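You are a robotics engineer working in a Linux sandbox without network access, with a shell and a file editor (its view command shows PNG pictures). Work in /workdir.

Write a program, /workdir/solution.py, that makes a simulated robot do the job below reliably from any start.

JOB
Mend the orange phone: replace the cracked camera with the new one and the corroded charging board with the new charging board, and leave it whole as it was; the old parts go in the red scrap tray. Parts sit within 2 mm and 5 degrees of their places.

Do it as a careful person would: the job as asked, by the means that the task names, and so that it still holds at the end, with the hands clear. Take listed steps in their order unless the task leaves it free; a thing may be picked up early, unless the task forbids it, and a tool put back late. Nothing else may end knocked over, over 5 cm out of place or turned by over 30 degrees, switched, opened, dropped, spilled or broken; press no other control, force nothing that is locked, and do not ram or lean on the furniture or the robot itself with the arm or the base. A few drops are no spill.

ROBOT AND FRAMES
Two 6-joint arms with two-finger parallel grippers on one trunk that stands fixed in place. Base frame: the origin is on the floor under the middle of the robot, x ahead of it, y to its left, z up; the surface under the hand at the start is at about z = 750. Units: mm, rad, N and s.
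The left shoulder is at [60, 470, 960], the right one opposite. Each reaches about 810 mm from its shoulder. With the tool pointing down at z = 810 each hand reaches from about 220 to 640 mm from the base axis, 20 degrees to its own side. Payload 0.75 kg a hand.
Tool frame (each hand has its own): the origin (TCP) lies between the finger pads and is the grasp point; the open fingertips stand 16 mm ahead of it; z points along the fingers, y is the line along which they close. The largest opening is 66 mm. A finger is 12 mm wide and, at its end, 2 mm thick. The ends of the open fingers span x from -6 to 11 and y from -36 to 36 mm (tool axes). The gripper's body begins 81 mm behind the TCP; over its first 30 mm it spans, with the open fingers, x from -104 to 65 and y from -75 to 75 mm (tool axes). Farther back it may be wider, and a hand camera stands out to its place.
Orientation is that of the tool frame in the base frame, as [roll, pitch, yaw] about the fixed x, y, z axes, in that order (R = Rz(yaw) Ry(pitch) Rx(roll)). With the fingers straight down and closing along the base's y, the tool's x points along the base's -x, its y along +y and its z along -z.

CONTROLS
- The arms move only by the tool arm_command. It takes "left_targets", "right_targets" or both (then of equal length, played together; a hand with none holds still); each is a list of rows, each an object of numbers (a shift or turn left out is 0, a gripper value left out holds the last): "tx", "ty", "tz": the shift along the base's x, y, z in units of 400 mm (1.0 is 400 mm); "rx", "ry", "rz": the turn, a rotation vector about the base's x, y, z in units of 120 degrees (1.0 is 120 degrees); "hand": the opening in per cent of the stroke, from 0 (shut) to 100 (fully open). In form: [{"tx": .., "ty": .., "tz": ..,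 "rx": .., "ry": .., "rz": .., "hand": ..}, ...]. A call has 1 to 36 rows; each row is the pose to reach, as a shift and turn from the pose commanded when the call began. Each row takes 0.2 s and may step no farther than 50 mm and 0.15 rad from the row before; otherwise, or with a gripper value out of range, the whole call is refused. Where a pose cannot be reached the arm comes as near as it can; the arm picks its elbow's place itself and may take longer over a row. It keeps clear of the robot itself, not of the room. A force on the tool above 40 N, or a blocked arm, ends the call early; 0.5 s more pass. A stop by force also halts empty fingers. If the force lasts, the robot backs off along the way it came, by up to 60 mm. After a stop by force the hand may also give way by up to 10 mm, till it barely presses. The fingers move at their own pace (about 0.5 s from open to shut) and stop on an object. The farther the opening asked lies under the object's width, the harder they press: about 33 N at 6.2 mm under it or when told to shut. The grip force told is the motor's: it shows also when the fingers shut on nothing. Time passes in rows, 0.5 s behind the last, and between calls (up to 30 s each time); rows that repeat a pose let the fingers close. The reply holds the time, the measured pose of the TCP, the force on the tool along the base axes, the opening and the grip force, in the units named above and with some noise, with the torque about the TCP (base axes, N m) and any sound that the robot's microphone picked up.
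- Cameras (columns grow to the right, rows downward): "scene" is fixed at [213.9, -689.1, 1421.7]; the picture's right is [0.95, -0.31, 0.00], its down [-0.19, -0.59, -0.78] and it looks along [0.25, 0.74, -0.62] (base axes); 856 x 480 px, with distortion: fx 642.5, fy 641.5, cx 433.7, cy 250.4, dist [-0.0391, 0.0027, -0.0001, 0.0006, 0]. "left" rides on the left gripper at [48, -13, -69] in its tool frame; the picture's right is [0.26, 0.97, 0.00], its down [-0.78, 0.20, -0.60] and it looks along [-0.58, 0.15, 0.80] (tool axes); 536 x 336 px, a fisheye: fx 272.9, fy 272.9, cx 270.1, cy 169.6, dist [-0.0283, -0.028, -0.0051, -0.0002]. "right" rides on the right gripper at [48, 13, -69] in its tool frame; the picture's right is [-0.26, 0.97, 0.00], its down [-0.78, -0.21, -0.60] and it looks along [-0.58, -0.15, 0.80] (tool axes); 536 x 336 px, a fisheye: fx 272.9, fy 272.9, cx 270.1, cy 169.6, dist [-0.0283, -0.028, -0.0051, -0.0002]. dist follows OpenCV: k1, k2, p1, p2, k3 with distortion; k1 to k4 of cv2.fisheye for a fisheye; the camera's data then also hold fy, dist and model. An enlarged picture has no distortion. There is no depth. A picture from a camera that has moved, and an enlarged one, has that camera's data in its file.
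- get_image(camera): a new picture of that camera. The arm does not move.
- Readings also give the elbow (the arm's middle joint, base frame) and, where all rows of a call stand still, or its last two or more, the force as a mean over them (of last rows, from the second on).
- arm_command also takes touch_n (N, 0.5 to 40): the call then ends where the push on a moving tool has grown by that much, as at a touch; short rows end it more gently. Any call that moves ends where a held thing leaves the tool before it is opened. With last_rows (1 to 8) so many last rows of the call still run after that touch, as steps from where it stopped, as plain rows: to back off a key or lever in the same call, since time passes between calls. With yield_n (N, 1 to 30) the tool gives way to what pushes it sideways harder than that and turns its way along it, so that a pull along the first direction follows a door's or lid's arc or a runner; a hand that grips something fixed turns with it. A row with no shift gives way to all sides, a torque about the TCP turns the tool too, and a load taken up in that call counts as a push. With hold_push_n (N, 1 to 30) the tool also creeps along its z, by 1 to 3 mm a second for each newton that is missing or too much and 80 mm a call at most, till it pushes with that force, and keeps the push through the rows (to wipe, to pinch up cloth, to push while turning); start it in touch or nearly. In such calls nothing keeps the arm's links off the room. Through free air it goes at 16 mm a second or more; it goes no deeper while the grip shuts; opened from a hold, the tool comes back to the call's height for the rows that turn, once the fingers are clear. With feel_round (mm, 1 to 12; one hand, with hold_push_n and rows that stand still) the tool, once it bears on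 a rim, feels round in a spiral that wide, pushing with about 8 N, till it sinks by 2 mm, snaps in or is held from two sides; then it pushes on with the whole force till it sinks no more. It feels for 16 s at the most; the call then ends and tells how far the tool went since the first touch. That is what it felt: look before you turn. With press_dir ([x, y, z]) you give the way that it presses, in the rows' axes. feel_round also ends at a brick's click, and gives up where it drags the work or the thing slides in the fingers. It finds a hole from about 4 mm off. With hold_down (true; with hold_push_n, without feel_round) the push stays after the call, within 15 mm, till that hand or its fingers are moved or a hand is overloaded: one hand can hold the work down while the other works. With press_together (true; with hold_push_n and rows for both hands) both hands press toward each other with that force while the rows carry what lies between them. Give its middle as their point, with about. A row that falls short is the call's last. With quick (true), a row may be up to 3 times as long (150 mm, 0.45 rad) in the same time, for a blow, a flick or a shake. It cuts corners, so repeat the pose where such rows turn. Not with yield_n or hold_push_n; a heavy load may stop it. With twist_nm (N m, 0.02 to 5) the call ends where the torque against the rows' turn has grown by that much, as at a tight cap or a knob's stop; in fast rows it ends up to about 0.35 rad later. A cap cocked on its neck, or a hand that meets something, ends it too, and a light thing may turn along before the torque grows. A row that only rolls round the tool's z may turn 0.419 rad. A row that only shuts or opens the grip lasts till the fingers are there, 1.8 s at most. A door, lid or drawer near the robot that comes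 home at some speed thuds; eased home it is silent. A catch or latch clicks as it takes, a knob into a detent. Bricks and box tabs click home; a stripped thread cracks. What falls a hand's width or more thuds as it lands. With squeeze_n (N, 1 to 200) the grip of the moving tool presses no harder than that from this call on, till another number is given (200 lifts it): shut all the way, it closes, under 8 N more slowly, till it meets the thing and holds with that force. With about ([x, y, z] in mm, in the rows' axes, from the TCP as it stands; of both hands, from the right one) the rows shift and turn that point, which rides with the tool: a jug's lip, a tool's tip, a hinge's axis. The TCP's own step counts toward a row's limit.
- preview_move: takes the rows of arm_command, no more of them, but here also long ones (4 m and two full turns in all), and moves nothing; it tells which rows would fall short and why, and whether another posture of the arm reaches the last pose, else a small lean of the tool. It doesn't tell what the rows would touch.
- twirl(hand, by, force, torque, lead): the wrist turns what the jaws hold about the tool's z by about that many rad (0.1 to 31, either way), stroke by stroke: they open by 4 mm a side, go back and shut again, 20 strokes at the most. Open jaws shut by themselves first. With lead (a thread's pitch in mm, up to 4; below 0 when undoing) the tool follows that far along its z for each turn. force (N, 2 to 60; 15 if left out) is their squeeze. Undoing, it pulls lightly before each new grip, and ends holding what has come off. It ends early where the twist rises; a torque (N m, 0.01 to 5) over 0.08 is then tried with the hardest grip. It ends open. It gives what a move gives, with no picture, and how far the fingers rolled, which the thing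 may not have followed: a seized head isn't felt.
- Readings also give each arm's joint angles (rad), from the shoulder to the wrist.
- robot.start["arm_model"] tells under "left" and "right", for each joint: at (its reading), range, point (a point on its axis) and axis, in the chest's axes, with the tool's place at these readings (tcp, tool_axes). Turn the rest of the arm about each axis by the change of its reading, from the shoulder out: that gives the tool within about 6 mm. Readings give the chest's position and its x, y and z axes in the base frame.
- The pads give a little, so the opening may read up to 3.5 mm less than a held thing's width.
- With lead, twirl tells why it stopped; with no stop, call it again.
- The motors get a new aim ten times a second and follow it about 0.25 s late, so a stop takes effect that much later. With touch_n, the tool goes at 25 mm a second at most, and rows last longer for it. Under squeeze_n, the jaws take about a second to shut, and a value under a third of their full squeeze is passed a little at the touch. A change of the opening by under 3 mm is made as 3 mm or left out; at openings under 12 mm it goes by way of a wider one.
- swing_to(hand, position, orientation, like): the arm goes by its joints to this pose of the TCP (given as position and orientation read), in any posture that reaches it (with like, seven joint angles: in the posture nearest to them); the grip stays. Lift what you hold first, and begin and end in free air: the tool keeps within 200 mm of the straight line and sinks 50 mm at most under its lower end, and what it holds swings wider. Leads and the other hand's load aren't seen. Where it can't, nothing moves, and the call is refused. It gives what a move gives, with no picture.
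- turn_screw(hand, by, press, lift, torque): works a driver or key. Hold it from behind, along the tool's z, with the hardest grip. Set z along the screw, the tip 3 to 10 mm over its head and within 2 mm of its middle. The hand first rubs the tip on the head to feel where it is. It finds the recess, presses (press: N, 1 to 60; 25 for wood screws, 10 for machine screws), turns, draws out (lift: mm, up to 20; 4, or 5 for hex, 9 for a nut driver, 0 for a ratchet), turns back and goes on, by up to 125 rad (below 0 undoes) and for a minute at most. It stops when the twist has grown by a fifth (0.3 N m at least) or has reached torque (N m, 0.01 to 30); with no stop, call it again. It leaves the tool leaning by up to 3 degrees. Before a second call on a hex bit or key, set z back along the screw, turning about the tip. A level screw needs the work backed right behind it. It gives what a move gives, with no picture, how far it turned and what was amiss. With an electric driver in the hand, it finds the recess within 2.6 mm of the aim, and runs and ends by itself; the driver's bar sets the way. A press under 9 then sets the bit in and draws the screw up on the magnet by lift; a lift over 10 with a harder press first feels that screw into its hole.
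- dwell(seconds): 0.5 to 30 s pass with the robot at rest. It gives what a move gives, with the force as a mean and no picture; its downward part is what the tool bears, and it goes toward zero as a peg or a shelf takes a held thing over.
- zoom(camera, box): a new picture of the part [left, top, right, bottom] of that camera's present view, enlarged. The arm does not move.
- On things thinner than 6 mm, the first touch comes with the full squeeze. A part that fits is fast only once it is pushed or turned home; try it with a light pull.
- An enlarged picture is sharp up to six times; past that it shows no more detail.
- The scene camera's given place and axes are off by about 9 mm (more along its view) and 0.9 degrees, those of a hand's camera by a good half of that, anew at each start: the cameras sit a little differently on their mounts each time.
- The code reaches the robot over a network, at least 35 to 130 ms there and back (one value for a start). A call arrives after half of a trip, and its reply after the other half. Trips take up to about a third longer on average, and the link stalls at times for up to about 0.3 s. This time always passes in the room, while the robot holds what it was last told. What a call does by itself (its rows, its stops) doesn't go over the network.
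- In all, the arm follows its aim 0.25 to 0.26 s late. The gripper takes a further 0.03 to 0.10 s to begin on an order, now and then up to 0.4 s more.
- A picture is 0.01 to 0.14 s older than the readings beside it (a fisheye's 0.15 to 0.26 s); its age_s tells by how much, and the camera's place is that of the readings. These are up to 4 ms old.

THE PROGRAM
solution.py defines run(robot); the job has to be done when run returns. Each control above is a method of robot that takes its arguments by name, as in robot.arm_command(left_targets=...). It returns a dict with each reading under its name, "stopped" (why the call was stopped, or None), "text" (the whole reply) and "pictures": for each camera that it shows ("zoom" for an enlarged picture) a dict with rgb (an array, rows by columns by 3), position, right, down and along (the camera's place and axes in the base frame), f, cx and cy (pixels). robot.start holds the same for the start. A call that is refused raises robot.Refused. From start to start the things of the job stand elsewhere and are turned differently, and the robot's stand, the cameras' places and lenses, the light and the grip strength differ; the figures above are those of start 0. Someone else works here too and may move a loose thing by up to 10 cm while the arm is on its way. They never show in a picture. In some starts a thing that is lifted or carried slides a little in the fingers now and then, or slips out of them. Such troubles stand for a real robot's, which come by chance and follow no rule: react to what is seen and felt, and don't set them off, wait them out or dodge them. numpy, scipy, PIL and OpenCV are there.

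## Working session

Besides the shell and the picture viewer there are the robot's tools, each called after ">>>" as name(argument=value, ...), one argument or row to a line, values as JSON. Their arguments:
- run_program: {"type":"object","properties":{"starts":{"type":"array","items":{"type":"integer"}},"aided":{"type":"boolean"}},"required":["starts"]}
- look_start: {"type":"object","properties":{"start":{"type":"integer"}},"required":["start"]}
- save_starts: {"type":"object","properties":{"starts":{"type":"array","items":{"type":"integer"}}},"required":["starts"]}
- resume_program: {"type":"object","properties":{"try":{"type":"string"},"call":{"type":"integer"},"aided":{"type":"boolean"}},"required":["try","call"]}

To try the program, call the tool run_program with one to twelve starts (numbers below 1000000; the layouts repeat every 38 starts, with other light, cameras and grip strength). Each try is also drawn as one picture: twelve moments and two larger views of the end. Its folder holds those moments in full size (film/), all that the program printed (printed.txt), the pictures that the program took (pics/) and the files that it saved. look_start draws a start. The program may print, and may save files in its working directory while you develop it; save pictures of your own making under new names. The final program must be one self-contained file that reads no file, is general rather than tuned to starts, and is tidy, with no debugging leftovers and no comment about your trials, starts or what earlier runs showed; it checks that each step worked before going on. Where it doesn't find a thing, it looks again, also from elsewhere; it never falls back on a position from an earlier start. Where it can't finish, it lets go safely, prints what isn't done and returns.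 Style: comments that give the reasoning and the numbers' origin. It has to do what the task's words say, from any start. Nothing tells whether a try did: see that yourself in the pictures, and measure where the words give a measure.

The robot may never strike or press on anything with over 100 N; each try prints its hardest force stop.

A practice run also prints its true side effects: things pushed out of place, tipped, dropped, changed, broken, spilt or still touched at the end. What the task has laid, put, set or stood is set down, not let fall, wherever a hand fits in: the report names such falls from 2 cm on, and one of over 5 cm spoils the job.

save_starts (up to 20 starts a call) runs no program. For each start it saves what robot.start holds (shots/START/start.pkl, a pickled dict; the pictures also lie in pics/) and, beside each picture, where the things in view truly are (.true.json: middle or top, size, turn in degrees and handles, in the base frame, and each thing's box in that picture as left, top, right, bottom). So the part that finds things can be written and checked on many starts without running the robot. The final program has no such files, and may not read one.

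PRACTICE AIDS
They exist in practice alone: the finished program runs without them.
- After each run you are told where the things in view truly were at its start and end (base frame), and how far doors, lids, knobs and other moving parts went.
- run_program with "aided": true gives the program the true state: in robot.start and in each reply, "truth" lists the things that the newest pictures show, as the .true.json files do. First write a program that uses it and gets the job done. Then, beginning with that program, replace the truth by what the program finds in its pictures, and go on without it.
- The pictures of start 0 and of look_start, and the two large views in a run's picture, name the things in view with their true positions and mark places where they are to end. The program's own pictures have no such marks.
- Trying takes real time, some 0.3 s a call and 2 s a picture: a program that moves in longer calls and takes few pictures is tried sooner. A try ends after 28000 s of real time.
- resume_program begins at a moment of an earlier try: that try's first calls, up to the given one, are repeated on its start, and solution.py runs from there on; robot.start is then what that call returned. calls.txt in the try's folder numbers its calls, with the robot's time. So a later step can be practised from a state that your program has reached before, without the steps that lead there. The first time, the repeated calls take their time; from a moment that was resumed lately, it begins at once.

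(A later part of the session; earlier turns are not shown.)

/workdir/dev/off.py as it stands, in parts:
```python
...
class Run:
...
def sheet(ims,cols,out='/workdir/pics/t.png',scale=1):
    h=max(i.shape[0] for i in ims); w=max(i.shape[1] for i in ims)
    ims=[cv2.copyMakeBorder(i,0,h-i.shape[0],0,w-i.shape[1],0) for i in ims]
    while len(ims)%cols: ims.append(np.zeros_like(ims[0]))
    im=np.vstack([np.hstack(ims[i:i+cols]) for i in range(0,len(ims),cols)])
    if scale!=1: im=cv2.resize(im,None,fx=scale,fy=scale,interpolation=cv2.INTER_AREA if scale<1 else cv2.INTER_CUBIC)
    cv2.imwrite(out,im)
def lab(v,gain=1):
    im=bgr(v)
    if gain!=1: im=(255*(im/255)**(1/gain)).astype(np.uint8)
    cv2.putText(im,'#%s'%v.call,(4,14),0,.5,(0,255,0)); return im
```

View /workdir/start0/pics/000_scene.png

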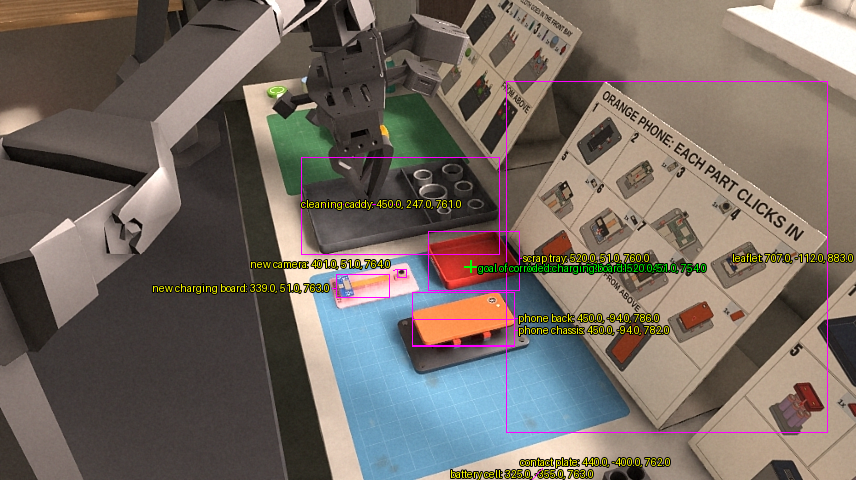

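```bash
cd /workdir && cat dev/sum4.py; python3 dev/sum4.py runs/011_start12/out.txt | cut -c1-200 | tail -90; ls runs/011_start12 runs/011_start12/film; cat runs/011_start12/printed.txt | tail -40
```

```text
import sys,re
prev=None
for l in open(sys.argv[1]):
    if re.search('located|settle|TEXT|mount',l): continue
    l=re.sub(r' +',' ',l.rstrip()); l=re.sub(r'(\.\d)\d+',r'\1',l)
    if 'press' in l: prev=l; continue
    if prev: print(prev[:120]); prev=None
    print(l[:120])
[293] grip tip [-48.8 0.2 36.5 ] rv [ 0.0 0.0 -0.0] F [-4.3 -4.3 4.2] open 52.9 29.6
[295] part [ 2.6 1.5 -2. -1.8 -4.6 -1.0] 0.5
[296] pull 2 ['pop'] [-49.8 0.8 36.8]
[299] part [ 0.0 0.3 4.7 -0.4 -0.1 1.1] 0.4
[309] TRY (0, 0, 0) [ 0.1 0.4 1.4 0.0 -0.0 -0.1 ] [-5.9 -5.3 2.8] []
[315] press 22 [ 0.3 0.3 -1.3 -0.7 -0.9 0.8] [-2.9 1.6 20.7] []
[318] part [ 0.6 1.0 1.4 -2.8 -1.6 -1.2] 0.5
[319] pull 2 [] [-51.2 0.3 40.7]
[322] part [ 0.7 -0.8 6.8 -0.1 1.2 -0.3] 0.4
[324] TRY (-1, -1, 0) [-1.4 -1.2 2.2 -0.1 -0.0 -0.0] [-0.6 -1.4 6.8] []
[330] press 22 [-1.5 -1.9 -0.1 -1.3 -1.2 1.0] [ 3.3 6.7 20.8] []
[333] part [-1.8 -2.3 0.2 -1.0 -1.8 2.1] 0.4
[335] pull 3 [] [-53.4 -1.1 39.6]
[338] part [ 0.9 0.7 6.4 -0.2 0.3 -0.1] 0.4
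[341] TRY (1.5, 0, 0) [ 1.5 -0.2 0.9 -0.1 -0.0 -0.0] [-8.8 -5.9 4.1] []
[346] press 15 [ 1.4 -4.8 -4.2 -1.4 -0.6 0.7] [ 2.8 4.1 15.1] ['pop']
[349] part [ 0.8 -5.8 -1.1 0.5 -6.3 1.5] 0.5
[350] pull 2 ['snap'] [-52.3 -6.6 34.9]
[353] part [-0.2 2.1 7.9 0.9 2.5 0.7] 0.5
[355] TRY (0, 1.5, 0) [ 1.3 2.1 1.4 0.3 -0.3 -0.1] [-6.5 -4. 3.1] []
[361] press 22 [ 1.0 1.8 -0.8 -1.2 -1.6 1.0] [-7.8 -2.3 22.6] []
[364] part [ 2.4 1.9 -1.7 2.7 -4.6 3.3] 0.5
[367] pull 4 [] [-49.3 2.6 38.6]
[370] part [ 0.3 1.4 6.4 3.0 -6.4 0.4] 0.5
[380] TRY (3, 0, 0) [ 0.4 1.9 0.7 -0.0 0.2 0.3 ] [-20.6 -12.7 5.8] []
[386] press 22 [ 1.2 1.5 -1.7 -1.0 -0.7 1.2] [-5.7 -0.4 27.8] []
[389] part [ 0.8 2.2 -1.8 -0.4 1.3 0.3] 0.4
[391] pull 3 [] [-49.3 1.8 42.0]
[394] part [ 4.8 -1.8 4.4 0.0 4.6 -1.0] 0.4
[399] TRY (0, 0, -1.5) [ 1.6 0.6 0.4 0.2 -0.5 -1.7] [-5.2 -3.3 2. ] []
[405] press 22 [ 2.1 0.2 -3.7 0.2 -0.8 -1.6] [-5.2 -2.2 20.6] []
[408] part [ 0.5 -0.4 -2.8 0.3 1.3 -1.3] 0.5
[410] pull 3 [] [-53.1 -1.6 39.3]
[415] ===== cover
[420] found [-1.7 -0.1 1.3 0.3 -2.5 -0.3 ] 0.1
[424] down tip [43.3 -0.6 33.4] rv [-0.2 -7.9 -0.2] F [3.9 2.6 2. ] open 65.9 0.1
[425] grip tip [46.7 -2.8 34. ] rv [ 0.1 -8.1 -0.5] F [3. 1.2 1. ] open 0.0 21.5
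[427] part [-1.4 0.0 1.0 0.1 -1.5 0.4] 0.1
[428] pull 2 [] [50.4 -1.1 38.2]
[431] part [1.9 0.6 8.0 0.1 1.3 0.5] 0.4
[438] TRY (0, 0, 0) [ 0.4 0.0 2.3 0.2 -0.0 0.1] [5.5 3.9 8.9] []
[444] press 22 [ 0.5 -0.2 2.1 1.1 0.5 -0.3] [ 4.4 2.7 21.6] []
[447] part [ 6.7 0.0 0.9 1.7 -0.8 1.3] 0.3
[448] pull 2 [] [48.1 -2.5 38.0]
[451] part [-5.2 -0.3 8.6 -1.8 1.3 -2.2] 0.1
[461] TRY (-1, -1, 0) [-0.2 2.0 8.5 0.3 -0.6 0.1] [-5.4 -2.2 13. ] []
[467] press 22 [-0.6 1.7 7.5 1.0 0. -0.4] [-3. -2.3 24.6] ['snap']
[470] part [ 0.0 3.4 8.6 -0.5 1.8 0.8] 0.3
[471] pull 2 [] [43.9 -2.4 41.9]
[474] part [ 4.0 2.4 9.6 -0.9 -0.2 0.6] 0.3
[484] TRY (1.5, 0, 0) [ 4.4 1.5 9.0 0.1 -0.6 0.0] [-9.9 -4.8 15.4] []
[490] press 22 [ 4.6 1.3 8.7 0.7 -0.2 -0.5] [16.1 9.9 27.9] []
[493] part [ 4.3 1.8 9.4 -0.8 -1.1 0.7] 0.3
[497] pull 6 [] [48.4 -4.5 43.9]
[500] part [ 5.4 -3.3 8.3 -0.4 -1.8 0.9 ] 0.3
[510] TRY (0, 1.5, 0) [ 6.2 -3.5 4.2 0.2 -0.5 -0.5 ] [-6.9 -6.1 12. ] []
[516] press 22 [ 6.6 -3.8 3.8 0.2 -0.4 -0.6] [13.3 8.5 28.5] []
[519] part [ 7.6 -5.8 3.8 -0.4 -0.4 -0.3] 0.3
[521] pull 3 ['snap'] [ 45.9 -10.0 35.1]
[524] part [ 7.7 -5.4 3.8 -0.4 -0.5 -0.3] 0.4
[534] TRY (3, 0, 0) [ 6.6 -4.5 2.5 -0.1 -0.0 -0.4] [ 6.1 0.3 14.5] []
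[540] press 22 [ 6.6 -4.8 2.2 -0.3 0.0 -0.3] [-3.7 -4.5 25.4] []
[543] part [ 8.9 -5.4 3.9 -0.5 0.6 0.2] 0.2
[546] pull 4 [] [44.0 -7.7 37.9]
[549] part [ 6.6 -6.5 6.0 1.0 -1.1 -1.7] 0.3
[559] TRY (0, 0, -1.5) [ 5.9 -7.9 4.9 0.0 -0.4 -2.4] [ 5.2 -4.2 16. ] []
[565] press 22 [ 6.0 -8.3 4.6 0.4 -0.1 -2.7] [ 4.4 -0.4 26. ] []
[568] part [ 6.0 -6.8 7.3 0.7 -0.5 -0.8] 0.2
[572] pull 6 [] [ 41.4 -13. 37.4]
[577] ===== camera
[582] found [ 1.9 1.3 0.8 -0.0 0.2 -0.4] 0.0
[592] down tip [52.6 20.3 35.0] rv [ 0.3 -8.1 -0.4] F [3.3 3.3 2.2] open 19.4 0.1
[593] grip tip [55.0 15.8 31.5] rv [ 0.4 -7.9 -0.7] F [10.6 6.3 0.3] open 0.0 20.9
[595] part [ 0.6 0.6 0.4 -0.2 -1.1 -0.1] 0.2
[597] pull 3 [] [57.7 18.8 40.1 ]
[600] part [-2.4 1.2 7.8 1.0 -1.4 -0.8] 0.3
[600] Traceback (most recent call last):
 File "solution.py", line 844, in run
 try: experiment(robot)
 ~~~~~~~~~~^^^^^^^
 File "solution.py", line 945, in experiment
 ~~~~~~^^^^^^^^^^^^^^^^^^^^^^^
 File "solution.py", line 700, in move
 return self.follow(self.path(goals, pace), opening, free)
 ~~~~~~~~~^^^^^^^^^^^^^
 File "solution.py", line 693, in path
 raise Trouble("a place is out of the arm's reach")
<run_path>.Trouble: a place is out of the arm's reach

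[600] real time 928
runs/011_start12:
calls.txt
film
film.png
log.pkl
out.txt
pics
printed.txt
solution.py

runs/011_start12/film:
00_0s.png
01_37s.png
02_72s.png
03_95s.png
04_133s.png
05_186s.png
06_258s.png
07_360s.png
08_494s.png
09_578s.png
10_676s.png
11_787s.png
EXC Trouble("a place is out of the arm's reach")
```

```bash
cd /workdir && python3 dev/sum4.py runs/011_start12/out.txt | cut -c1-200 | head -92 | tail -58; cat dev/mont.py
```

```text
[151] part [-0.7 -2.7 -2.0 -0.2 3. -1.8] 0.8
[153] pull 3 [] [14.6 -2.7 32.1 ]
[158] ===== battery
[163] found [-0.0 0.2 0.2 -0.3 0.5 -0.8 ] 0.4
[165] down tip [-5.0 -0.0 33.5] rv [-0.2 -0.1 -0.7] F [-8.7 -4.5 2.5] open 61.0 0.0
[166] grip tip [-5.0 0.0 32.8] rv [-0.1 -0.1 -0.7] F [-10.3 -6.7 2.5] open 0.0 21.9
[168] part [-0.9 0.2 -0.2 0.2 0.1 -0.6] 0.7
[171] pull 4 [] [-3.5 2.2 38.4]
[174] part [-2.0 -1. 1.9 -2.3 1.6 -0.8] 0.7
[176] TRY (0, 0, 0) [ 0.3 -0.5 -0.5 -0.0 -0.0 0.1] [-4.5 -3.9 2.7] []
[182] press 22 [-3.4 -4.6 -8.1 -1.0 0.9 0.3] [-4.3 -1.3 18. ] []
[185] part [-4.8 -0.6 6.4 2.0 -3.4 0.4] 0.7
[188] pull 4 [] [-2.5 -3.1 41.8]
[191] part [ 1.4 0.1 5.2 -2.0 1.8 -0.7] 0.7
[195] TRY (-1, -1, 0) [-0.8 -0.7 4.4 -0.0 -0.1 -0.0] [-2.4 -1.6 9.6] []
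[201] press 22 [-0.5 -1.1 4.0 -0.1 -0.4 0.1] [ 2.9 4.8 21.5] []
[204] part [ 2.0 -1.2 4.7 0.3 -0.7 -0.1] 0.7
[207] pull 4 [] [-0.2 -3.6 42.9]
[210] part [ 2.0 1.9 4.2 -1.4 -0.8 -0.5] 0.8
[217] TRY (1.5, 0, 0) [ 2.6 1.1 2.1 0.1 -0.3 0.3] [-12.1 -7.2 3.4] []
[223] press 22 [ 2.9 0.8 1.1 -0.4 -0.6 0.7] [ 9.5 8.1 24.7] []
[226] part [ 2.2 1.6 3.7 -2.2 0.3 -0.7] 0.8
[229] pull 4 [] [-2.4 -1.6 43.3]
[232] part [ 2.2 1.2 4. -2.1 -1.1 -0.9] 0.8
[234] TRY (0, 1.5, 0) [ 1.2 1.5 2.7 0.2 -0.3 0. ] [-6.7 -4.8 4.4] []
[240] press 22 [ 0.9 1.6 1.5 -1.1 -1.4 1.4 ] [ 2.8 6.2 22.3] []
[243] part [ 2.4 1.1 4.2 -1.9 -1.7 -0.7] 0.8
[244] pull 2 [] [-6.2 -3.1 43.3]
[247] part [ 1.8 0.7 3.7 -2.7 0.9 -1.3] 0.7
[251] TRY (3, 0, 0) [ 3.0 -0.7 1.1 -0.1 0. -0.0] [-5.2 -4.1 4. ] []
[257] press 22 [ 2.3 -2.5 -0.2 -2.2 -1.2 1.4] [ 1.7 6.2 23. ] []
[260] part [ 2.2 -2.8 4.4 -1.6 -0.7 -0.7] 0.7
[263] pull 4 [] [-5.2 -5.8 42.5]
[266] part [-5.7 -1.8 7.6 -0.2 -1.2 -0.3] 0.8
[269] TRY (0, 0, -1.5) [ 0.0 -0.0 4.3 0.1 0.1 -1.5] [-4.1 -2. 8.4] []
[275] press 22 [-0.5 -0.0 3.3 -1.8 -1.4 0.1] [-2.2 4.1 22.4] []
[278] part [ 2.1 0.8 3.9 -3.0 0.4 -1.1] 0.7
[279] pull 2 [] [-2.4 -2.4 41.2]
[284] ===== speaker
[289] found [ 1.9 0.8 1.2 -4.5 -0.8 -0.0] 0.3
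[292] down tip [-48.8 1.0 36.8] rv [ 0.0 0.0 -0.0] F [0.3 0.4 2.6] open 62.5 0.0
[293] grip tip [-48.8 0.2 36.5 ] rv [ 0.0 0.0 -0.0] F [-4.3 -4.3 4.2] open 52.9 29.6
[295] part [ 2.6 1.5 -2. -1.8 -4.6 -1.0] 0.5
[296] pull 2 ['pop'] [-49.8 0.8 36.8]
[299] part [ 0.0 0.3 4.7 -0.4 -0.1 1.1] 0.4
[309] TRY (0, 0, 0) [ 0.1 0.4 1.4 0.0 -0.0 -0.1 ] [-5.9 -5.3 2.8] []
[315] press 22 [ 0.3 0.3 -1.3 -0.7 -0.9 0.8] [-2.9 1.6 20.7] []
[318] part [ 0.6 1.0 1.4 -2.8 -1.6 -1.2] 0.5
[319] pull 2 [] [-51.2 0.3 40.7]
[322] part [ 0.7 -0.8 6.8 -0.1 1.2 -0.3] 0.4
[324] TRY (-1, -1, 0) [-1.4 -1.2 2.2 -0.1 -0.0 -0.0] [-0.6 -1.4 6.8] []
[330] press 22 [-1.5 -1.9 -0.1 -1.3 -1.2 1.0] [ 3.3 6.7 20.8] []
[333] part [-1.8 -2.3 0.2 -1.0 -1.8 2.1] 0.4
[335] pull 3 [] [-53.4 -1.1 39.6]
[338] part [ 0.9 0.7 6.4 -0.2 0.3 -0.1] 0.4
[341] TRY (1.5, 0, 0) [ 1.5 -0.2 0.9 -0.1 -0.0 -0.0] [-8.8 -5.9 4.1] []
[346] press 15 [ 1.4 -4.8 -4.2 -1.4 -0.6 0.7] [ 2.8 4.1 15.1] ['pop']
[349] part [ 0.8 -5.8 -1.1 0.5 -6.3 1.5] 0.5
import sys,cv2,numpy as np
# mont.py out cols scale files...
out,cols,sc=sys.argv[1],int(sys.argv[2]),float(sys.argv[3])
ims=[]
for f in sys.argv[4:]:
    im=cv2.imread(f); im=cv2.resize(im,None,fx=sc,fy=sc,interpolation=cv2.INTER_AREA if sc<1 else cv2.INTER_CUBIC)
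    cv2.putText(im,f.split('/')[-1][:-4],(3,12),0,0.4,(0,255,255),1); ims.append(im)
h=max(i.shape[0] for i in ims); w=max(i.shape[1] for i in ims)
ims=[cv2.copyMakeBorder(i,0,h-i.shape[0],0,w-i.shape[1],0) for i in ims]
while len(ims)%cols: ims.append(np.zeros_like(ims[0]))
cv2.imwrite(out,np.vstack([np.hstack(ims[i:i+cols]) for i in range(0,len(ims),cols)]))
```

View /workdir/runs/011_start12/film.png

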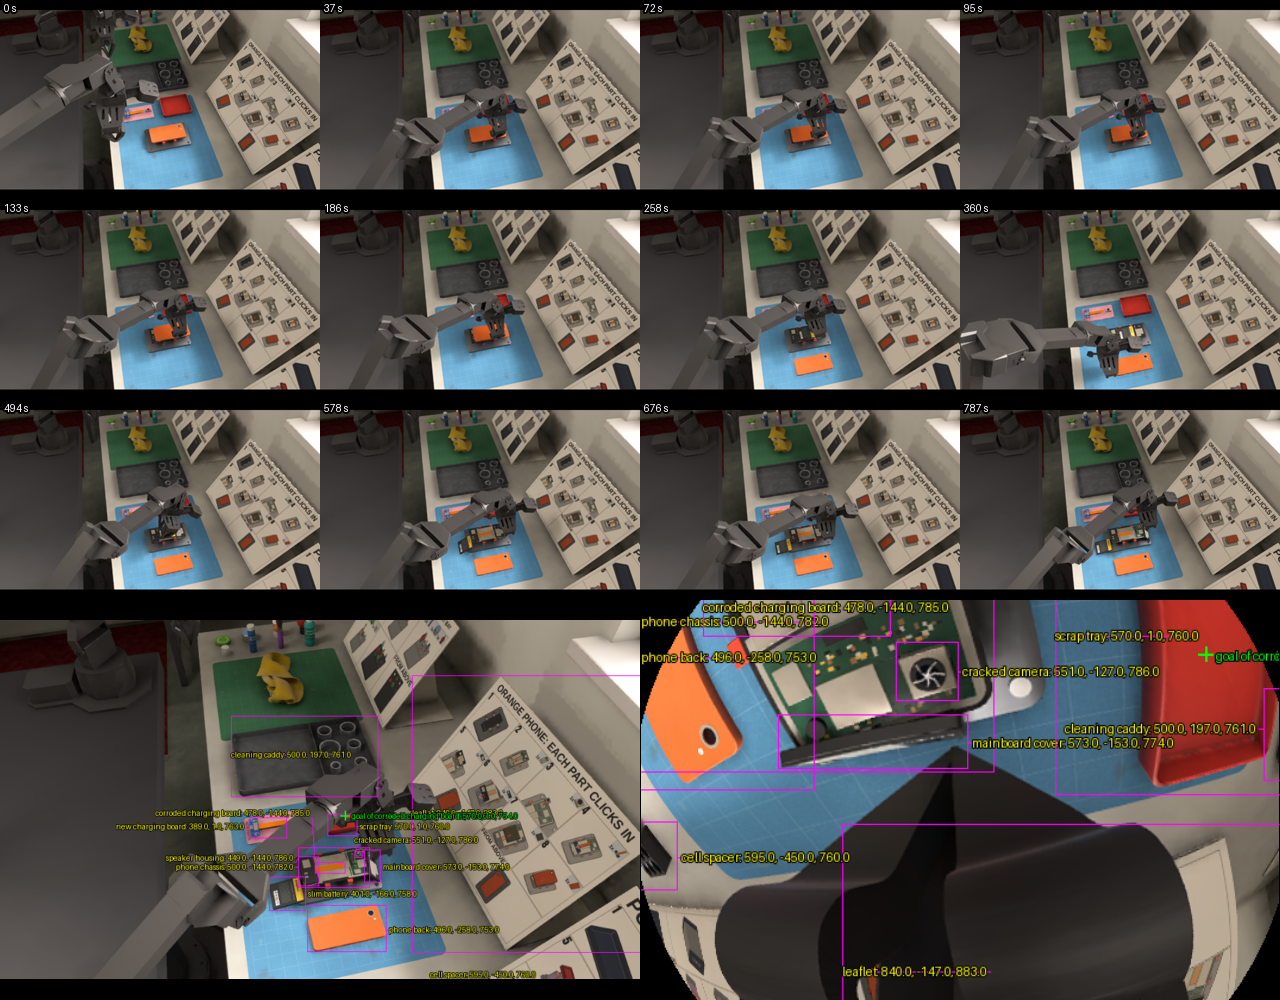

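```bash
cd /workdir && grep -v "settle\|TEXT" runs/011_start12/out.txt | head -120 | cut -c1-170 | sed 's/  */ /g' | grep -v press | head -75
```

```text
[8] mount [ 47.91 13.12 -65.15] [-0.26 0.41 0.07] 0.9791666666666666 [0.14 0.17 0.13] [0.08 0.13 0.07]
[11] located [-21.76 -38.58 119.99] [-8.9 -3.13 1.46] [ 0.72 2.74 -1.4 ] 0.55 [0.51 0.31 0.18]
[11] located [-30.66 -41.72 121.44] [-0.15 0.16 -0.04] [-0.07 0.07 -0. ] 0.56 [0.49 0.31 0.18]
[13] located [ 0.09 -0.29 93.38] [3.43 1.02 2.27] [ 0.2 -0.1 -0.24] 0.56 [0.35 0.17 0.2 ]
[13] located [ 3.52 0.73 95.65] [ 0.1 0.03 -0.06] [-0.03 -0.05 -0. ] 0.56 [0.34 0.17 0.2 ]
[13] ===== back
[18] located [ 2.73 0.58 62.89] [-0.78 -0.85 -0.25] [ 0.26 0.15 -0.04] 0.45 [0.14 0.05 0.08]
[18] located [ 1.95 -0.27 62.64] [ 0.01 -0.01 0.01] [ 0.01 0. -0. ] 0.46 [0.14 0.05 0.08]
[18] found [-1.71 0.02 -0.09 -0.11 0.05 0.02] 0.33204633204633205
[28] down tip [-2.32 0.02 34.24] rv [-0. 0.2 0.06] F [-4. -2.5 2.3] open 66.1 0.1
[29] grip tip [-2.47 0.11 34.15] rv [-0.01 0.31 -0.06] F [3.6 2.6 4.4] open 62.8 30.2
[31] located [ 0.72 0.11 50.13] [ 0.01 -0.04 -0.73] [-0.51 0.05 0.01] 0.88 [0.11 0.21 0.1 ]
[31] located [ 0.73 0.07 49.4 ] [ 0. 0.07 -0.02] [-0.05 -0. -0. ] 0.87 [0.11 0.21 0.1 ]
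[31] part [-2.63 -0.14 -0.88 0.46 0. -0.04] 0.36
[32] pull 2 ['pop'] [-1.95 -0.14 35.44]
[35] located [ 3.82 0.37 58.42] [ 0.28 0.36 -0.41] [ 0.03 -0.04 0.04] 0.89 [0.14 0.24 0.11]
[35] part [-0.68 0.25 7.69 -0.35 0.17 0.2 ] 0.4
[39] TRY (0, 0, 0) [ 0.72 -0.71 0.31 -0.07 -0.32 0.17] [-6.2 -3.9 4.8] []
[48] located [ 6.6 -1.27 50.23] [-0.39 -0.5 0.42] [0.27 0.19 0.1 ] 0.83 [0.13 0.07 0.1 ]
[48] located [ 6.2 -1.76 50.65] [-0.01 0.02 0.01] [-0. 0.01 -0. ] 0.85 [0.12 0.07 0.1 ]
[48] part [ 0.61 -1.91 0.62 0.04 2.24 0.19] 0.45
[50] pull 3 [] [ 6.86 -0.83 39.55]
[53] located [ 5.96 -3.98 55.23] [-0.37 0.24 -0.33] [-0.36 -0.14 0.03] 0.78 [0.14 0.06 0.11]
[53] part [-0.65 -4.18 4.68 -1.42 0.15 0.02] 0.46
[59] TRY (-1, -1, 0) [-1.03 -1.3 -0.14 0.05 0.04 -0.13] [4.5 3.8 5.3] []
[68] located [ 4.95 -0.98 50.07] [-0.09 -0.11 0.15] [ 0. 0.03 -0.15] 0.89 [0.12 0.14 0.09]
[68] part [-1.15 -1.15 0.66 0.62 2.44 -0.44] 0.53
[70] pull 3 [] [ 4.09 0.09 37.94]
[73] located [ 5.86 1.05 54.69] [ 0.05 -0.27 -0.18] [-0.02 -0.05 0.17] 0.92 [0.13 0.23 0.11]
[73] part [-0.28 0.51 4.77 -0.13 0.55 0.06] 0.4
[76] TRY (1.5, 0, 0) [ 1.12 0.52 1.74 0.09 -0.08 -0.35] [-6. -3.5 3.9] []
[85] located [ 6.32 0.77 50.19] [-0.36 -0.33 0.05] [ 0.09 0.03 -0.12] 0.88 [0.12 0.22 0.11]
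[85] part [-4.8 0.78 0.59 -1.87 2.32 -0.59] 0.63
[87] pull 3 [] [ 6.7 1. 38.69]
[90] located [ 8.93 1.57 56.73] [ 0.19 0.19 -0.26] [-0.05 -0. -0.02] 0.99 [0.14 0.25 0.12]
[90] part [-3.75 2.34 6.49 -0.02 0.15 0.16] 0.53
[93] TRY (0, 1.5, 0) [ 0.42 1.13 2.2 0.12 -0.24 -0.16] [-0.6 0.9 4.9] []
[102] located [11.06 -0.12 49.75] [-0.3 -0.66 0.62] [ 0.19 -0.08 0.02] 0.93 [0.13 0.15 0.1 ]
[102] located [10.76 -0.78 50.37] [-0.01 -0.01 0. ] [0.01 0. 0. ] 0.93 [0.13 0.15 0.1 ]
[102] part [-2.65 -0.32 1.47 0.55 2.45 0.21] 0.51
[105] pull 4 [] [12.8 0.64 39.18]
[108] located [15.34 -0.33 55.41] [ 0.37 0.49 -0.27] [-0.11 0.09 0.16] 0.87 [0.13 0.22 0.11]
[108] part [ 2.72 0.48 5.75 0.29 -0.05 -0.07] 0.5
[118] TRY (3, 0, 0) [ 2.98 -0.1 0.27 0. -0.06 0.11] [7.1 6. 8.4] []
[127] located [15.28 -0.93 48.95] [-0.33 0.33 0.05] [-0.17 -0. -0.08] 0.87 [0.12 0.15 0.09]
[127] part [ 3.67 -0.47 0.73 0.45 2.57 -0.19] 0.58
[129] pull 3 [] [16.59 0.33 36.98]
[132] located [10.59 0.07 55. ] [-0.24 -0.72 0.04] [ 0.16 -0.05 0.2 ] 0.93 [0.16 0.27 0.15]
[132] located [10.35 -0.65 55.04] [ 0.01 -0.07 0.03] [ 0.04 -0.02 0.01] 0.92 [0.16 0.27 0.15]
[132] part [-2.01 -0.21 6.01 -1.43 0.1 -1.24] 0.48
[142] TRY (0, 0, -1.5) [ 0.29 -0.03 1.88 0.01 -0.32 -1.26] [-3.7 -3.3 3.7] []
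[151] located [10.84 -1.87 48.12] [ 0.85 -1.78 -2.55] [-0.19 -0.36 -0.38] 0.23 [0.17 0.07 0.09]
[151] located [11.7 -3.65 45.57] [ 0.06 0.03 -0.01] [-0.13 -0.02 -0.04] 0.23 [0.17 0.07 0.09]
[151] part [-0.73 -2.7 -2.03 -0.2 3. -1.87] 0.81
[153] pull 3 [] [14.64 -2.77 32.1 ]
[158] ===== battery
[163] located [-1.42 -0.11 62.64] [-2.28 0.37 -5.7 ] [-1.72 -0.58 -0.24] 0.28 [0.03 0.07 0.06]
[163] located [-3.7 0.26 56.94] [0.15 0.1 1.14] [ 0.62 -1.3 -0.75] 0.32 [0.03 0.06 0.07]
[163] found [-0.01 0.27 0.22 -0.39 0.5 -0.8 ] 0.4911417322834646
[165] down tip [-5.03 -0.04 33.58] rv [-0.2 -0.1 -0.74] F [-8.7 -4.5 2.5] open 61.0 0.0
[166] grip tip [-5.03 0.07 32.87] rv [-0.19 -0.1 -0.74] F [-10.3 -6.7 2.5] open 0.0 21.9
[168] located [-1.95 0.08 48.88] [-2. -0.59 1.57] [0.66 0.6 0.12] 0.35 [0.05 0.08 0.17]
[168] located [-3.96 -0.51 50.44] [-0.08 0.01 0.3 ] [0.16 0.21 0.04] 0.36 [0.05 0.08 0.17]
[168] part [-0.9 0.28 -0.24 0.27 0.19 -0.69] 0.76
[171] pull 4 [] [-3.51 2.22 38.47]
[174] located [-3.28 -3.04 58.59] [-0.3 1.1 -0.04] [-0.16 1.3 0.9 ] 0.34 [0.1 0.08 0.17]
[174] located [-3.58 -1.93 58.55] [-0.19 0.01 0.23] [-0.02 0.37 0.01] 0.34 [0.09 0.07 0.16]
[174] part [-2.09 -1. 1.98 -2.35 1.63 -0.81] 0.75
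[176] TRY (0, 0, 0) [ 0.34 -0.52 -0.56 -0.06 -0.05 0.19] [-4.5 -3.9 2.7] []
[185] located [-5.54 -5.74 49.16] [2.23 1.06 5.35] [ 0.65 0.87 -0.07] 0.43 [0.04 0.05 0.07]
[185] located [-3.31 -4.68 54.51] [0.28 0.13 0.21] [-0.12 -0.6 -0.07] 0.45 [0.04 0.05 0.06]
[185] part [-4.8 -0.65 6.46 2.07 -3.48 0.46] 0.74
[188] pull 4 [] [-2.52 -3.1 41.87]
[191] located [ 1.03 -4.45 55.04] [0.35 0.07 0.05] [0.28 0.53 0.03] 0.45 [0.05 0.07 0.09]
[191] part [ 1.47 0.16 5.22 -2.03 1.89 -0.72] 0.74
```

```bash
cd /workdir && python3 dev/sum4.py runs/011_start4/out.txt | cut -c1-200 | sed -n '/camera/,$p' | head -70
```

```text
[545] ===== camera
[550] found [ 1.2 -0.3 -2.7 0.6 -0.1 0.0] 0.9
[552] down tip [51.7 16.7 33.8] rv [ 0. 0.1 -0.0] F [-5.1 -3.5 5.6] open 18.7 0.0
[562] down tip [52.3 17.4 33.4] rv [ 0.2 -0.0 -0.0] F [4.7 3.1 7.7] open 18.9 0.4
[566] down tip [50.3 16.6 33.7 ] rv [ 0.1 0.2 -0.0] F [-10. -6.3 7.3] open 18.9 1.0
[569] down tip [52.5 17.2 33.6] rv [ 0.2 -0.3 -0.0] F [0.4 1.3 6.1] open 18.9 0.0
[570] grip tip [52.5 16.6 33.7] rv [ 0.1 -0.1 -0.0] F [-7.9 -5.2 5.5] open 10.9 27.6
[572] part [ 0.6 -0.0 -1.1 0.3 1.3 -0.1] 0.9
[573] pull 2 ['pop'] [52.9 17.1 33.7 ]
[576] part [-1.7 -0.6 7.6 -0.5 1.5 0.5] 0.7
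[580] TRY (0, 0, 0) [ 1.1 2.1 2.3 0.4 -0.3 -0.4] [-2.2 0.1 2.6] []
[586] press 22 [-0.1 -0.1 0.2 0.6 0.3 -0.9] [ 4.3 1.9 22.5] []
[589] part [-0.4 0.1 1.5 1.1 3.5 -2.0] 0.9
[592] pull 4 [] [56.1 19.4 38.9]
[595] part [-0.2 0.1 7.3 -0.1 0.8 -0.4] 0.8
[597] TRY (1, 0, 0) [ 0.4 0.2 2.5 -0.0 -0.1 0.1] [-0.4 -1.3 8. ] []
[601] press 10 [-0.9 -0.1 2.2 0.2 0.2 -0.3] [-2.3 -2.8 10.2] ['snap']
[604] part [-0.7 0.0 1.9 0.0 -0.6 -0.1] 0.9
[605] pull 2 ['pop'] [53.5 17.6 34.8 ]
[608] part [-1.3 0.7 6.1 -0.0 0.0 -0.1 ] 0.8
[618] TRY (0, 1, 0) [-0.4 0.7 2.0 0.0 -0.0 -0.0] [-2.3 -1.6 8.8] []
[624] press 22 [-0.8 0.0 1.8 0.9 0.3 -0.7] [-1.3 -2. 20.8] []
[627] part [-0.4 0.6 2.4 1.0 2.4 -1.1] 0.9
[630] pull 4 [] [56.1 19.4 37.7]
[633] part [-1.9 0.8 7.6 0.5 -0. -0.3 ] 0.8
[638] TRY (-2, 0, 0) [-1.0 -0.1 2.8 0.0 -0.3 0.2] [-7.6 -6.6 3.4] []
[644] press 22 [-1.3 -0.3 2.3 0.9 0.3 -0.7 ] [ 5.5 2. 20.5] []
[647] part [-1.1 0.5 2.6 0.8 0.2 -0.6] 0.8
[650] pull 4 [] [57.4 19.4 38.7]
[653] part [-1.3 -2.4 5.9 0.3 -0.2 0.0] 0.8
[663] TRY (0, -2, 0) [-0.0 0.2 2.8 -0.0 -0.2 0.3] [-8.4 -3.2 5.8] []
[669] press 22 [-0.7 -0.5 2.5 0.6 0.2 -0.4] [ 0.5 -0.9 21.3] []
[672] part [-0.8 -0.3 2.6 0.2 0.3 -0.0] 0.8
[675] pull 4 [] [58.1 19.3 39.5 ]
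[678] part [-1.1 -0.3 7.2 0.1 0.6 2.8] 0.8
[682] TRY (0, 0, 3) [ 0.2 0.5 2.4 0.0 -0.0 2.7] [-2.7 -0.7 6.7] []
[688] press 22 [ 0.0 -0.0 2.2 0.5 0.4 2. ] [ 7.2 3.3 24.1] []
[691] part [0.3 0.4 2.9 0.4 0.1 1.9 ] 0.9
[694] pull 4 [] [59. 19.1 38.4]
[699] ===== board
[704] found [ 0.0 -0.2 -0.4 1.6 0.8 0.6] 0.7
[709] down tip [-48.6 0.0 33.6] rv [-0.0 0.1 0.7] F [-2.8 -1.9 3.8] open 26.9 0.1
[710] grip tip [-48.6 -0.1 33.6] rv [-0.0 0.2 0.7] F [-2.7 -0.7 5.6] open 18.9 28.3
[712] part [-0.7 -0.1 0.7 3.2 2.7 0.4] 0.7
[713] pull 2 ['pop'] [-47.9 0.0 34.4]
[716] part [ 0.3 -1.4 5.9 -0.6 -0.3 1.1] 0.4
[725] TRY (0, 0, 0) [ 0.8 1.0 2.5 0.1 -0.0 0.1] [-3.6 -4. 7.5] []
[731] press 22 [ 0.0 0.4 1.2 0.8 0.3 -0.9 ] [ 3.2 0.2 25.2] []
[734] part [ 0.2 0.2 1.0 1.2 1.3 -0.9] 0.3
[738] pull 6 [] [-45.0 2.1 38.9]
[741] part [ 1.1 -0.3 7.2 0.6 -1.2 -0.0] 0.4
[743] TRY (1, 0, 0) [ 0.9 0.0 2.6 -0.1 -0.0 0.1] [-0.8 -0.7 10. ] []
[749] press 22 [-0.0 0.1 1.4 0.5 0.5 -0.7] [-4. -6. 22.9] []
[752] part [ 0.1 0.1 1.2 -2.6 0.1 -1.9] 0.5
[755] pull 4 [] [-45.1 -0.0 38.1]
[758] part [ 0.6 2.1 8.5 0.8 -2.0 0.8] 0.4
[760] TRY (0, 1, 0) [ 0.6 0.9 1.1 0.1 -0.0 -0.1 ] [-0.5 -0.8 6. ] []
[766] press 22 [ 0.7 0.7 0.9 0.2 -0.1 -0.1 ] [ 2.1 0.9 24.9] []
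[769] part [ 0.3 0.2 1.7 -1.1 -5.4 -0.8] 0.3
[773] pull 6 [] [-45.4 1.5 39.5]
[776] part [-2.1 -0.7 7.4 3.2 5.6 1.4] 0.4
[780] TRY (-2, 0, 0) [-1.1 -0.3 1.5 0.0 -0.1 0.1] [-4.1 -4.9 5.8] ['snap']
[786] press 22 [-0.8 -0.4 1.0 0.5 -0.1 -0.2] [-0.7 -1.9 25.3] []
[789] part [-0.1 -0.2 -0.0 1.0 0.8 -0.5] 0.7
[791] pull 3 ['pop'] [-48.6 0.0 34.3]
[794] part [-1.5 -2.4 7.1 0.7 1.9 0.7] 0.4
[804] TRY (0, -2, 0) [-0.8 -0.9 2.7 -0.0 -0.0 0.0] [0.1 0.5 9.5] []
[810] press 22 [-1.4 -0.9 1.5 0.6 0.3 -1.0] [ 0.3 -3.4 25.5] []
[813] part [-0.9 -0.0 1.5 -1.9 0.4 -2.5] 0.5
[816] pull 4 [] [-46.6 0.4 37.7]
```

```bash
cd /workdir && cat > dev/t.py <<'E'
from off import *
R=Run('011_start4')
ks=[k for k,v in R.views.items() if v.known and k>540]
print(ks)
sheet([lab(R.views[k],1.3) for k in (550,576,604,704,716,789)],2,scale=0.8)
print(R.views[550].rgb.shape,R.views[549].rgb.shape,R.views[550].f,R.views[549].f)
E
python3 dev/t.py
```

```text
[549, 550, 571, 572, 575, 576, 588, 589, 594, 595, 603, 604, 607, 608, 626, 627, 632, 633, 646, 647, 652, 653, 671, 672, 677, 678, 690, 691, 703, 704, 711, 712, 715, 716, 733, 734, 740, 741, 751, 752, 757, 758, 768, 769, 775, 776, 788, 789, 793, 794, 812, 813, 818, 819, 832, 833]
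(536, 536, 3) (536, 536, 3) 356.8 229.8
```

View /workdir/pics/t.png

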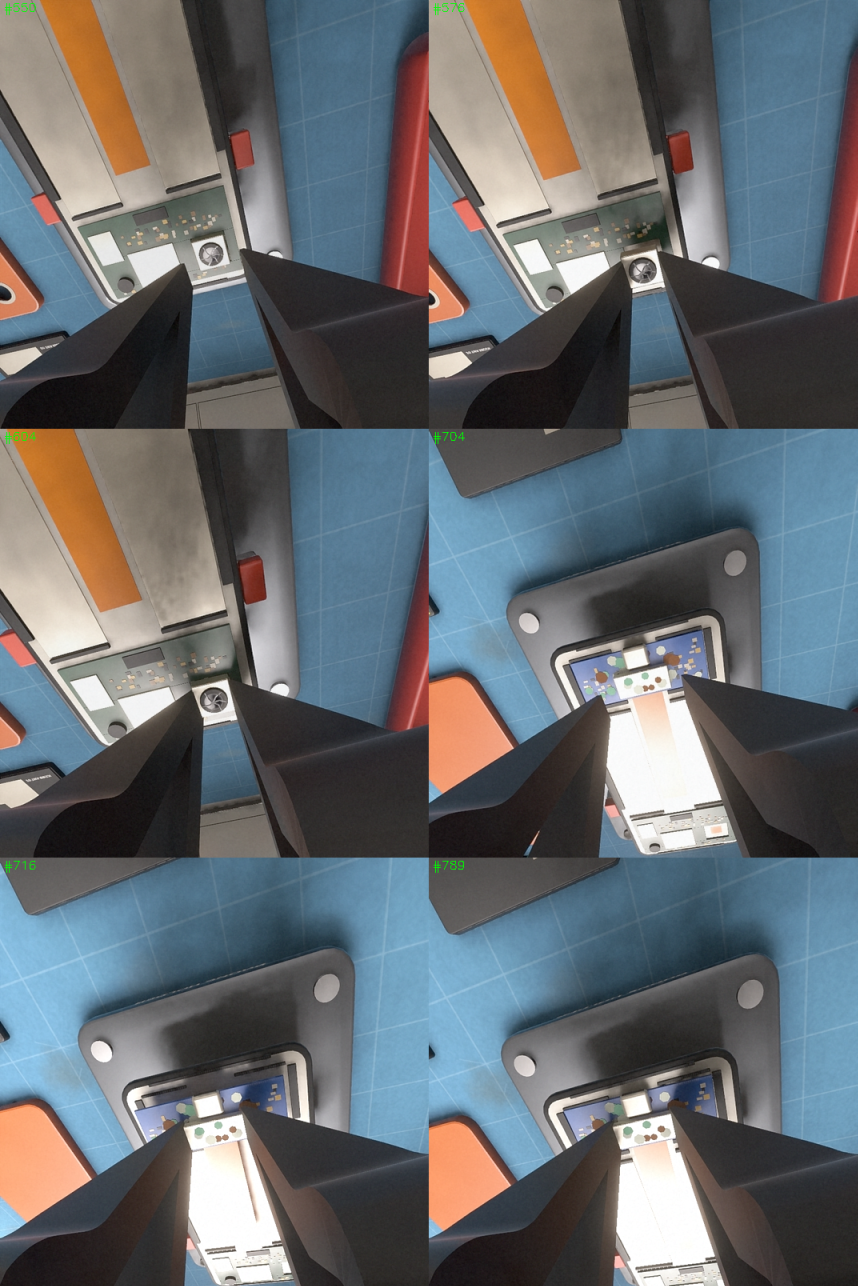

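```bash
cd /workdir && cat dev/x2.py dev/x3.py dev/ba.py dev/spec.py; ls runs/010_start4; grep -n "CHECKPOINT\|SURVEY\|TAKE" runs/010_start4/out.txt; tail -3 runs/010_start4/out.txt | cut -c1-250; nproc; free -g | head -2
```

```text
def experiment(robot):
    L,A=begin(robot)
    T=[(HOLDER,I4),(BACK,I4)]
    A.move(pose((-20,-40,120),DOWN)); A.locate(T,sigma=(6,1.5))
    A.move(pose((0,0,95),DOWN)); A.locate(T,sigma=(3,1))
    V=[at(-35,0,55),at(20,0,60,lean=-20),at(55,0,60,lean=-10),at(30,15,60,yaw=70),at(-35,15,60,yaw=70),at(-35,-15,60,yaw=-75),at(35,-15,60,yaw=-75),at(0,0,80)]
    survey(A,T,'closed',V,(WIDE,))
    T=[(HOLDER,I4)]
    take(A,T,'phone back',64,35.8); lay(A,T,'phone back',0,-115,64)
    A.move(at(0,0,70)); survey(A,T,'open',V)
    checkpoint(A,'open')
    take(A,T,'slim battery',54,35.3); lay(A,T,'slim battery',-120,-115,54)
    take(A,T,'speaker housing',58,35.3); lay(A,T,'speaker housing',-130,-20,58)
    take(A,T,'mainboard cover',58,35.3); lay(A,T,'mainboard cover',110,-115,58)
    A.move(at(0,0,70)); survey(A,T,'bare',V)
    checkpoint(A,'bare')
def experiment(robot):
    L,A=begin(robot)
    A.move(pose((-20,-40,120),DOWN)); A.move(pose((0,0,90),DOWN))
    q0=A.q.copy(); p0=A.tool
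    way=np.array([1,1,-1,1,1,1.])
    def rep(tag): say(tag,((A.q-q0)*1e3).round(1),gap(A.tool,p0)[:3],A.force)
    for name,back,n in (('mid',.015,5),('fast',.015,1),('slow',.015,20),('short',.005,5)):
        for i in range(7):
            a0=q0+A.sag-way*(BAND+back); a1=q0+A.sag+way*BAND; a00=q0+A.sag+way*(BAND-back)
            A.send([a0]*3+[a00+(a1-a00)*(k+1)/n for k in range(n)]+[a1]*2); rep(name)
            if i>4:
                A.send([a1]); rep('  hold'); A.send([a1]*10); rep('  hold')
"""bundle adjustment of block dimensions. SPEC: name -> list of [x0,x1,y0,y1,z0,z1,colour,radius,mirror]"""
from off import *
import copy
from scipy.sparse import lil_matrix
def blocks_of(b):
    x0,x1,y0,y1,z0,z1,c,r,m=b
    out=[]
    for sx in ((1,-1) if 'x' in m else (1,)):
        for sy in ((1,-1) if 'y' in m else (1,)):
            rr=min(r,(x1-x0)/2,(y1-y0)/2)
            out.append((block(sorted((x0*sx,x1*sx)),sorted((y0*sy,y1*sy)),(z0,z1),c,rr),sx,sy))
    return out
def adjust(SPEC,obs,free,rounds=4,sig=0.7,verbose=True,posesig=(1,.3),widths=(3,2,1.2,1,1,1,1)):
    """obs: list of dict(view, things=[(name, placekey)], opening); places: dict key->pose (key None = identity)"""
    for it in range(rounds):
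        shapes={n:Shape(n,*[bb[0] for b in S for bb in blocks_of(b)]) for n,S in SPEC.items()}
        cols={}; n=0
        for name in free:
            for i in range(len(SPEC[name])): cols[name,i]=n; n+=6
        npar=n
        for k in PLACES: cols[k]=n; n+=6
        for o in obs:
            if id(o['group']) not in cols: cols[id(o['group'])]=n; n+=6
        H=np.zeros((n,n)); g=np.zeros(n); stat={}; w0=widths[it]
        for o in obs:
            v=o['view']; v.pose=o['group'][0]
            scene=[(shapes[nm],PLACES.get(k,I4)) for nm,k in o['things']]+[(finger_shape(v.extra[1]),v.pose@inv(inv(v.extra[0])@v.pose0))]
            items=[(None,None,None,None,None,grid_edges(v.pose[:2,3]+[30,0],110))]
            for nm,k in o['things']:
                for i,b in enumerate(SPEC[nm]):
                    if b[6] is None or 's' in b[8]: continue
                    for bl,sx,sy in blocks_of(b): items.append((nm,i,k,sx,sy,Shape('',bl).edges.moved(PLACES.get(k,I4))))
            E=Edges.join([i[5] for i in items]); ids=np.concatenate([[j]*len(i[5]) for j,i in enumerate(items)])
            key={p.tobytes():j for p,j in zip(E.points,ids)}
            E=seen_edges(v,scene,E); ids=np.array([key[p.tobytes()] for p in E.points])
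            reach=int(2*w0+2)
            st,re,slide,pix=edge_profiles(v,inv(v.pose),E,reach)
            pk=np.zeros(re.shape,bool); pk[:,1:-1]=(re[:,1:-1]>re[:,:-2])&(re[:,1:-1]>=re[:,2:]); st=st*pk
            off=np.arange(st.shape[1])*.5-reach; best=np.clip((st/(1+(off/(1.5*w0))**2)).argmax(1),1,len(off)-2); r=np.arange(len(best))
            a,b_,c=(re[r,best+k] for k in(-1,0,1)); miss=off[best]+.5*np.clip(.5*(c-a)/np.maximum(2*b_-a-c,1e-6),-1,1)
            w=st[r,best]/(1+(miss/w0)**2)**2*np.where(np.isnan(E.step[:,0]),.3,1)
            s=slide@inv(v.pose)[:3,:3]; J=np.zeros((len(E),n)); c0=cols[id(o['group'])]
            J[:,c0:c0+3]=-s; J[:,c0+3:c0+6]=-np.cross(E.points-v.pose[:3,3],s)
            o['draw']=(pix,(st[r,best]>.3)&(abs(miss)<1.2),miss)
            for j in np.unique(ids):
                nm,i,k,sx,sy,_=items[j]; m=ids==j
                stat.setdefault((nm,i),[]).append(np.c_[o['draw'][1][m],miss[m]])
                if nm is None: continue
                P=PLACES.get(k,I4)
                if k in PLACES:
                    cen=carry(P,shapes[nm].corners.mean(0)); J[m,cols[k]:cols[k]+3]=s[m]; J[m,cols[k]+3:cols[k]+6]=np.cross(E.points[m]-cen,s[m])
                if nm in free:
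                    b=SPEC[nm][i]; p=carry(inv(P),E.points[m])*[sx,sy,1]; sl=s[m]@P[:3,:3]*[sx,sy,1]
                    for ax in range(3):
                        u=(p[:,ax]-b[2*ax])/(b[2*ax+1]-b[2*ax])
                        if ax==2 and b[5]-b[4]<.25: J[m,cols[nm,i]+5]=sl[:,2]; continue
                        J[m,cols[nm,i]+2*ax]=sl[:,ax]*(1-u)*(ax<2 or 'z' in b[8]); J[m,cols[nm,i]+2*ax+1]=sl[:,ax]*u
            nz=np.flatnonzero(abs(J).sum(0)); Jn=J[:,nz]
            H[np.ix_(nz,nz)]+=Jn.T@(Jn*w[:,None]); g[nz]+=Jn.T@(w*miss)
        pr=np.r_[np.full(npar,sig),np.tile(spread(*posesig),(n-npar)//6)]
        H[np.diag_indices(n)]+=pr**-2.; x=np.linalg.solve(H,g); sd=np.sqrt(np.diag(inv(H)))
        for name in free:
            for i,b in enumerate(SPEC[name]):
                d=x[cols[name,i]:cols[name,i]+6].copy()
                if b[5]-b[4]<.25: d[4]=d[5]
                elif b[5]+d[5]-b[4]-d[4]<.3: d[5]=b[4]+d[4]+.3-b[5]
                for q in range(6): b[q]+=d[q]
        for k in PLACES:
            nm=[t[0] for o in obs for t in o['things'] if t[1]==k]
            if not nm: continue
            cen=carry(PLACES[k],shapes[nm[0]].corners.mean(0)); PLACES[k]=pose(cen)@small(x[cols[k]:cols[k]+6])@pose(-cen)@PLACES[k]
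        done=set()
        for o in obs:
            if id(o['group']) not in done: done.add(id(o['group'])); c0=cols[id(o['group'])]; o['group'][0]=shifted(o['group'][0],x[c0:c0+6])
    for o in obs: o['view'].pose=o['group'][0]
    if verbose:
        for name in free:
            print(name)
            for i,b in enumerate(SPEC[name]):
                S=np.vstack(stat.get((name,i),[np.zeros((0,2))]))
                print('  ',[round(float(t),2) for t in b[:6]],b[6],'n',len(S),'hit %.2f'%(S[:,0].mean() if len(S) else 0),'rms %.2f'%(np.sqrt((S[S[:,0]>0,1]**2).mean()) if S[:,0].sum() else 0),'sd',sd[cols[name,i]:cols[name,i]+6].round(1))
I4=np.eye(4); PLACES={}
def observations(R,lo,hi,things):
    out=[]; last=None
    for k,v in R.views.items():
        if lo<=k<=hi and v.known:
            v.pose0=v.pose.copy()
            if last is None or last[0]!=k-1: grp=[v.pose.copy()]
            out.append(dict(view=v,things=things,group=grp)); last=(k,)
    return out
def draw(o,gain=1.3,k=1):
    im=lab(o['view'],gain); pix,hit,miss=o['draw']
    if k!=1: im=cv2.resize(im,None,fx=k,fy=k,interpolation=cv2.INTER_CUBIC)
    for p,h in zip(pix,hit):
        q=((p+.5)*k-.5).round().astype(int); im[q[1],q[0]]=(0,255,0) if h else (0,0,255)
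    return im
D=(35,35,38); G=(95,95,95); RD=(215,55,45); ST=(190,180,165); GR=(45,85,60); BL=(35,75,170); FX=(215,125,35); YE=(235,200,70); WH=(235,230,225); OR=(255,130,55); BE=(200,185,165)
SPEC=dict(
holder=[[-85,85,-51,51,0,8,G,6,'s'],[-82,-74,40,48,8,9,None,4,'xy'],[17,26.7,32.3,38,30,32,RD,0,'xyz'],[17,27,32,39,8,29,None,0,'xy'],
  [-66.8,66.8,-31.9,31.9,30.5,32.9,D,7.5,'z']],
chassis=[[-64.8,64.8,-30,30,32.95,33,ST,6,''],[-62.1,-60.6,8,24,33,34,D,0,'y'],[-41.3,-39.8,8,24,33,34,D,0,'y'],[-61,-42,24.3,27,33,34,D,0,'y'],
  [-37.7,-36.2,8,27,33,34,D,0,'y'],[26.2,27.6,8,27,33,34,D,0,'y'],[-30,20,27.3,31,33,33.5,D,0,'y'],[64.3,65.6,-20,20,33,33.5,D,0,'x'],
  [30,62,-27,27,33,33.8,GR,0,''],[44,59,-14,4,33.8,35.2,ST,0,''],[34,46,-25,-16,33.8,35,ST,0,''],[31,35,-6,6,33.8,34.9,D,0,''],[52.7,59.3,-23.3,-16.7,33.8,35,D,3.3,'']],
camera=[[45,57,11,23,33.3,37,ST,0,''],[46.6,55.4,12.6,21.4,37,38.3,D,4.4,'']],
board=[[-60.5,-41.5,-24,24,33.1,33.9,BL,0,''],[-52.5,-43.5,-10,10,33.9,36.7,ST,0,''],[-61.5,-54.2,-4.2,4.2,33.9,36.5,ST,0,''],[-41.5,18.3,-6,6,33.05,33.25,FX,0,'']],
cover=[[28,64,-29,29,33.2,37.9,D,1,''],[32,60,-17,8,37.9,38,BE,0,''],[32,49,-25,-10,37.9,38,BE,0,'']],
battery=[[-36,26,-27,27,33.5,38.1,D,1.5,''],[11.8,25.2,-25,25,38.1,38.2,YE,0,''],[-29,-21.4,-21.6,10.1,38.1,38.2,WH,0,'']],
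speaker=[[-64,-38,-29,29,33.2,38,D,1,''],[-60,-44.3,6,24.4,38,38.1,BE,0,''],[-59.5,-53.3,-7.8,-3.6,38,38.1,BE,0,''],[-59.5,-53.3,-15.8,-11.6,38,38.1,BE,0,'']],
back=[[-67,67,-32,32,33.2,38.9,OR,8,''],[-66.4,66.4,-31.4,31.4,38.9,39.5,OR,7.4,''],[44,58,10,24,39.5,39.6,WH,7,''],[46.2,55.8,12.2,21.8,39.6,39.7,D,4.8,''],[53,57,2,6,39.5,39.6,WH,2,'']],
)
calls.txt
ck_183.pkl
ck_84.pkl
film
film.png
log.pkl
out.txt
pics
printed.txt
solution.py
6:[13] SURVEY closed
22:[32] TAKE phone back [ 0.  0. 36.] -90.0 0
46:[59] SURVEY open
59:[84] CHECKPOINT open
61:[86] TAKE slim battery [-5.  0. 36.] -90.0 0
85:[112] TAKE speaker housing [-51.   0.  37.] -90.0 0
107:[135] TAKE mainboard cover [46.  0. 36.] -90.0 0
130:[158] SURVEY bare
141:[183] CHECKPOINT bare
[183] located [ 1.48  0.41 94.65] [-0.03  0.03 -0.01] [-0.02  0.02 -0.  ] 0.79 [0.22 0.34 0.13]
[183] CHECKPOINT bare
[183] real time 221
2
               total        used        free      shared  buff/cache   available
Mem:               3           0           3           0           0           3
```

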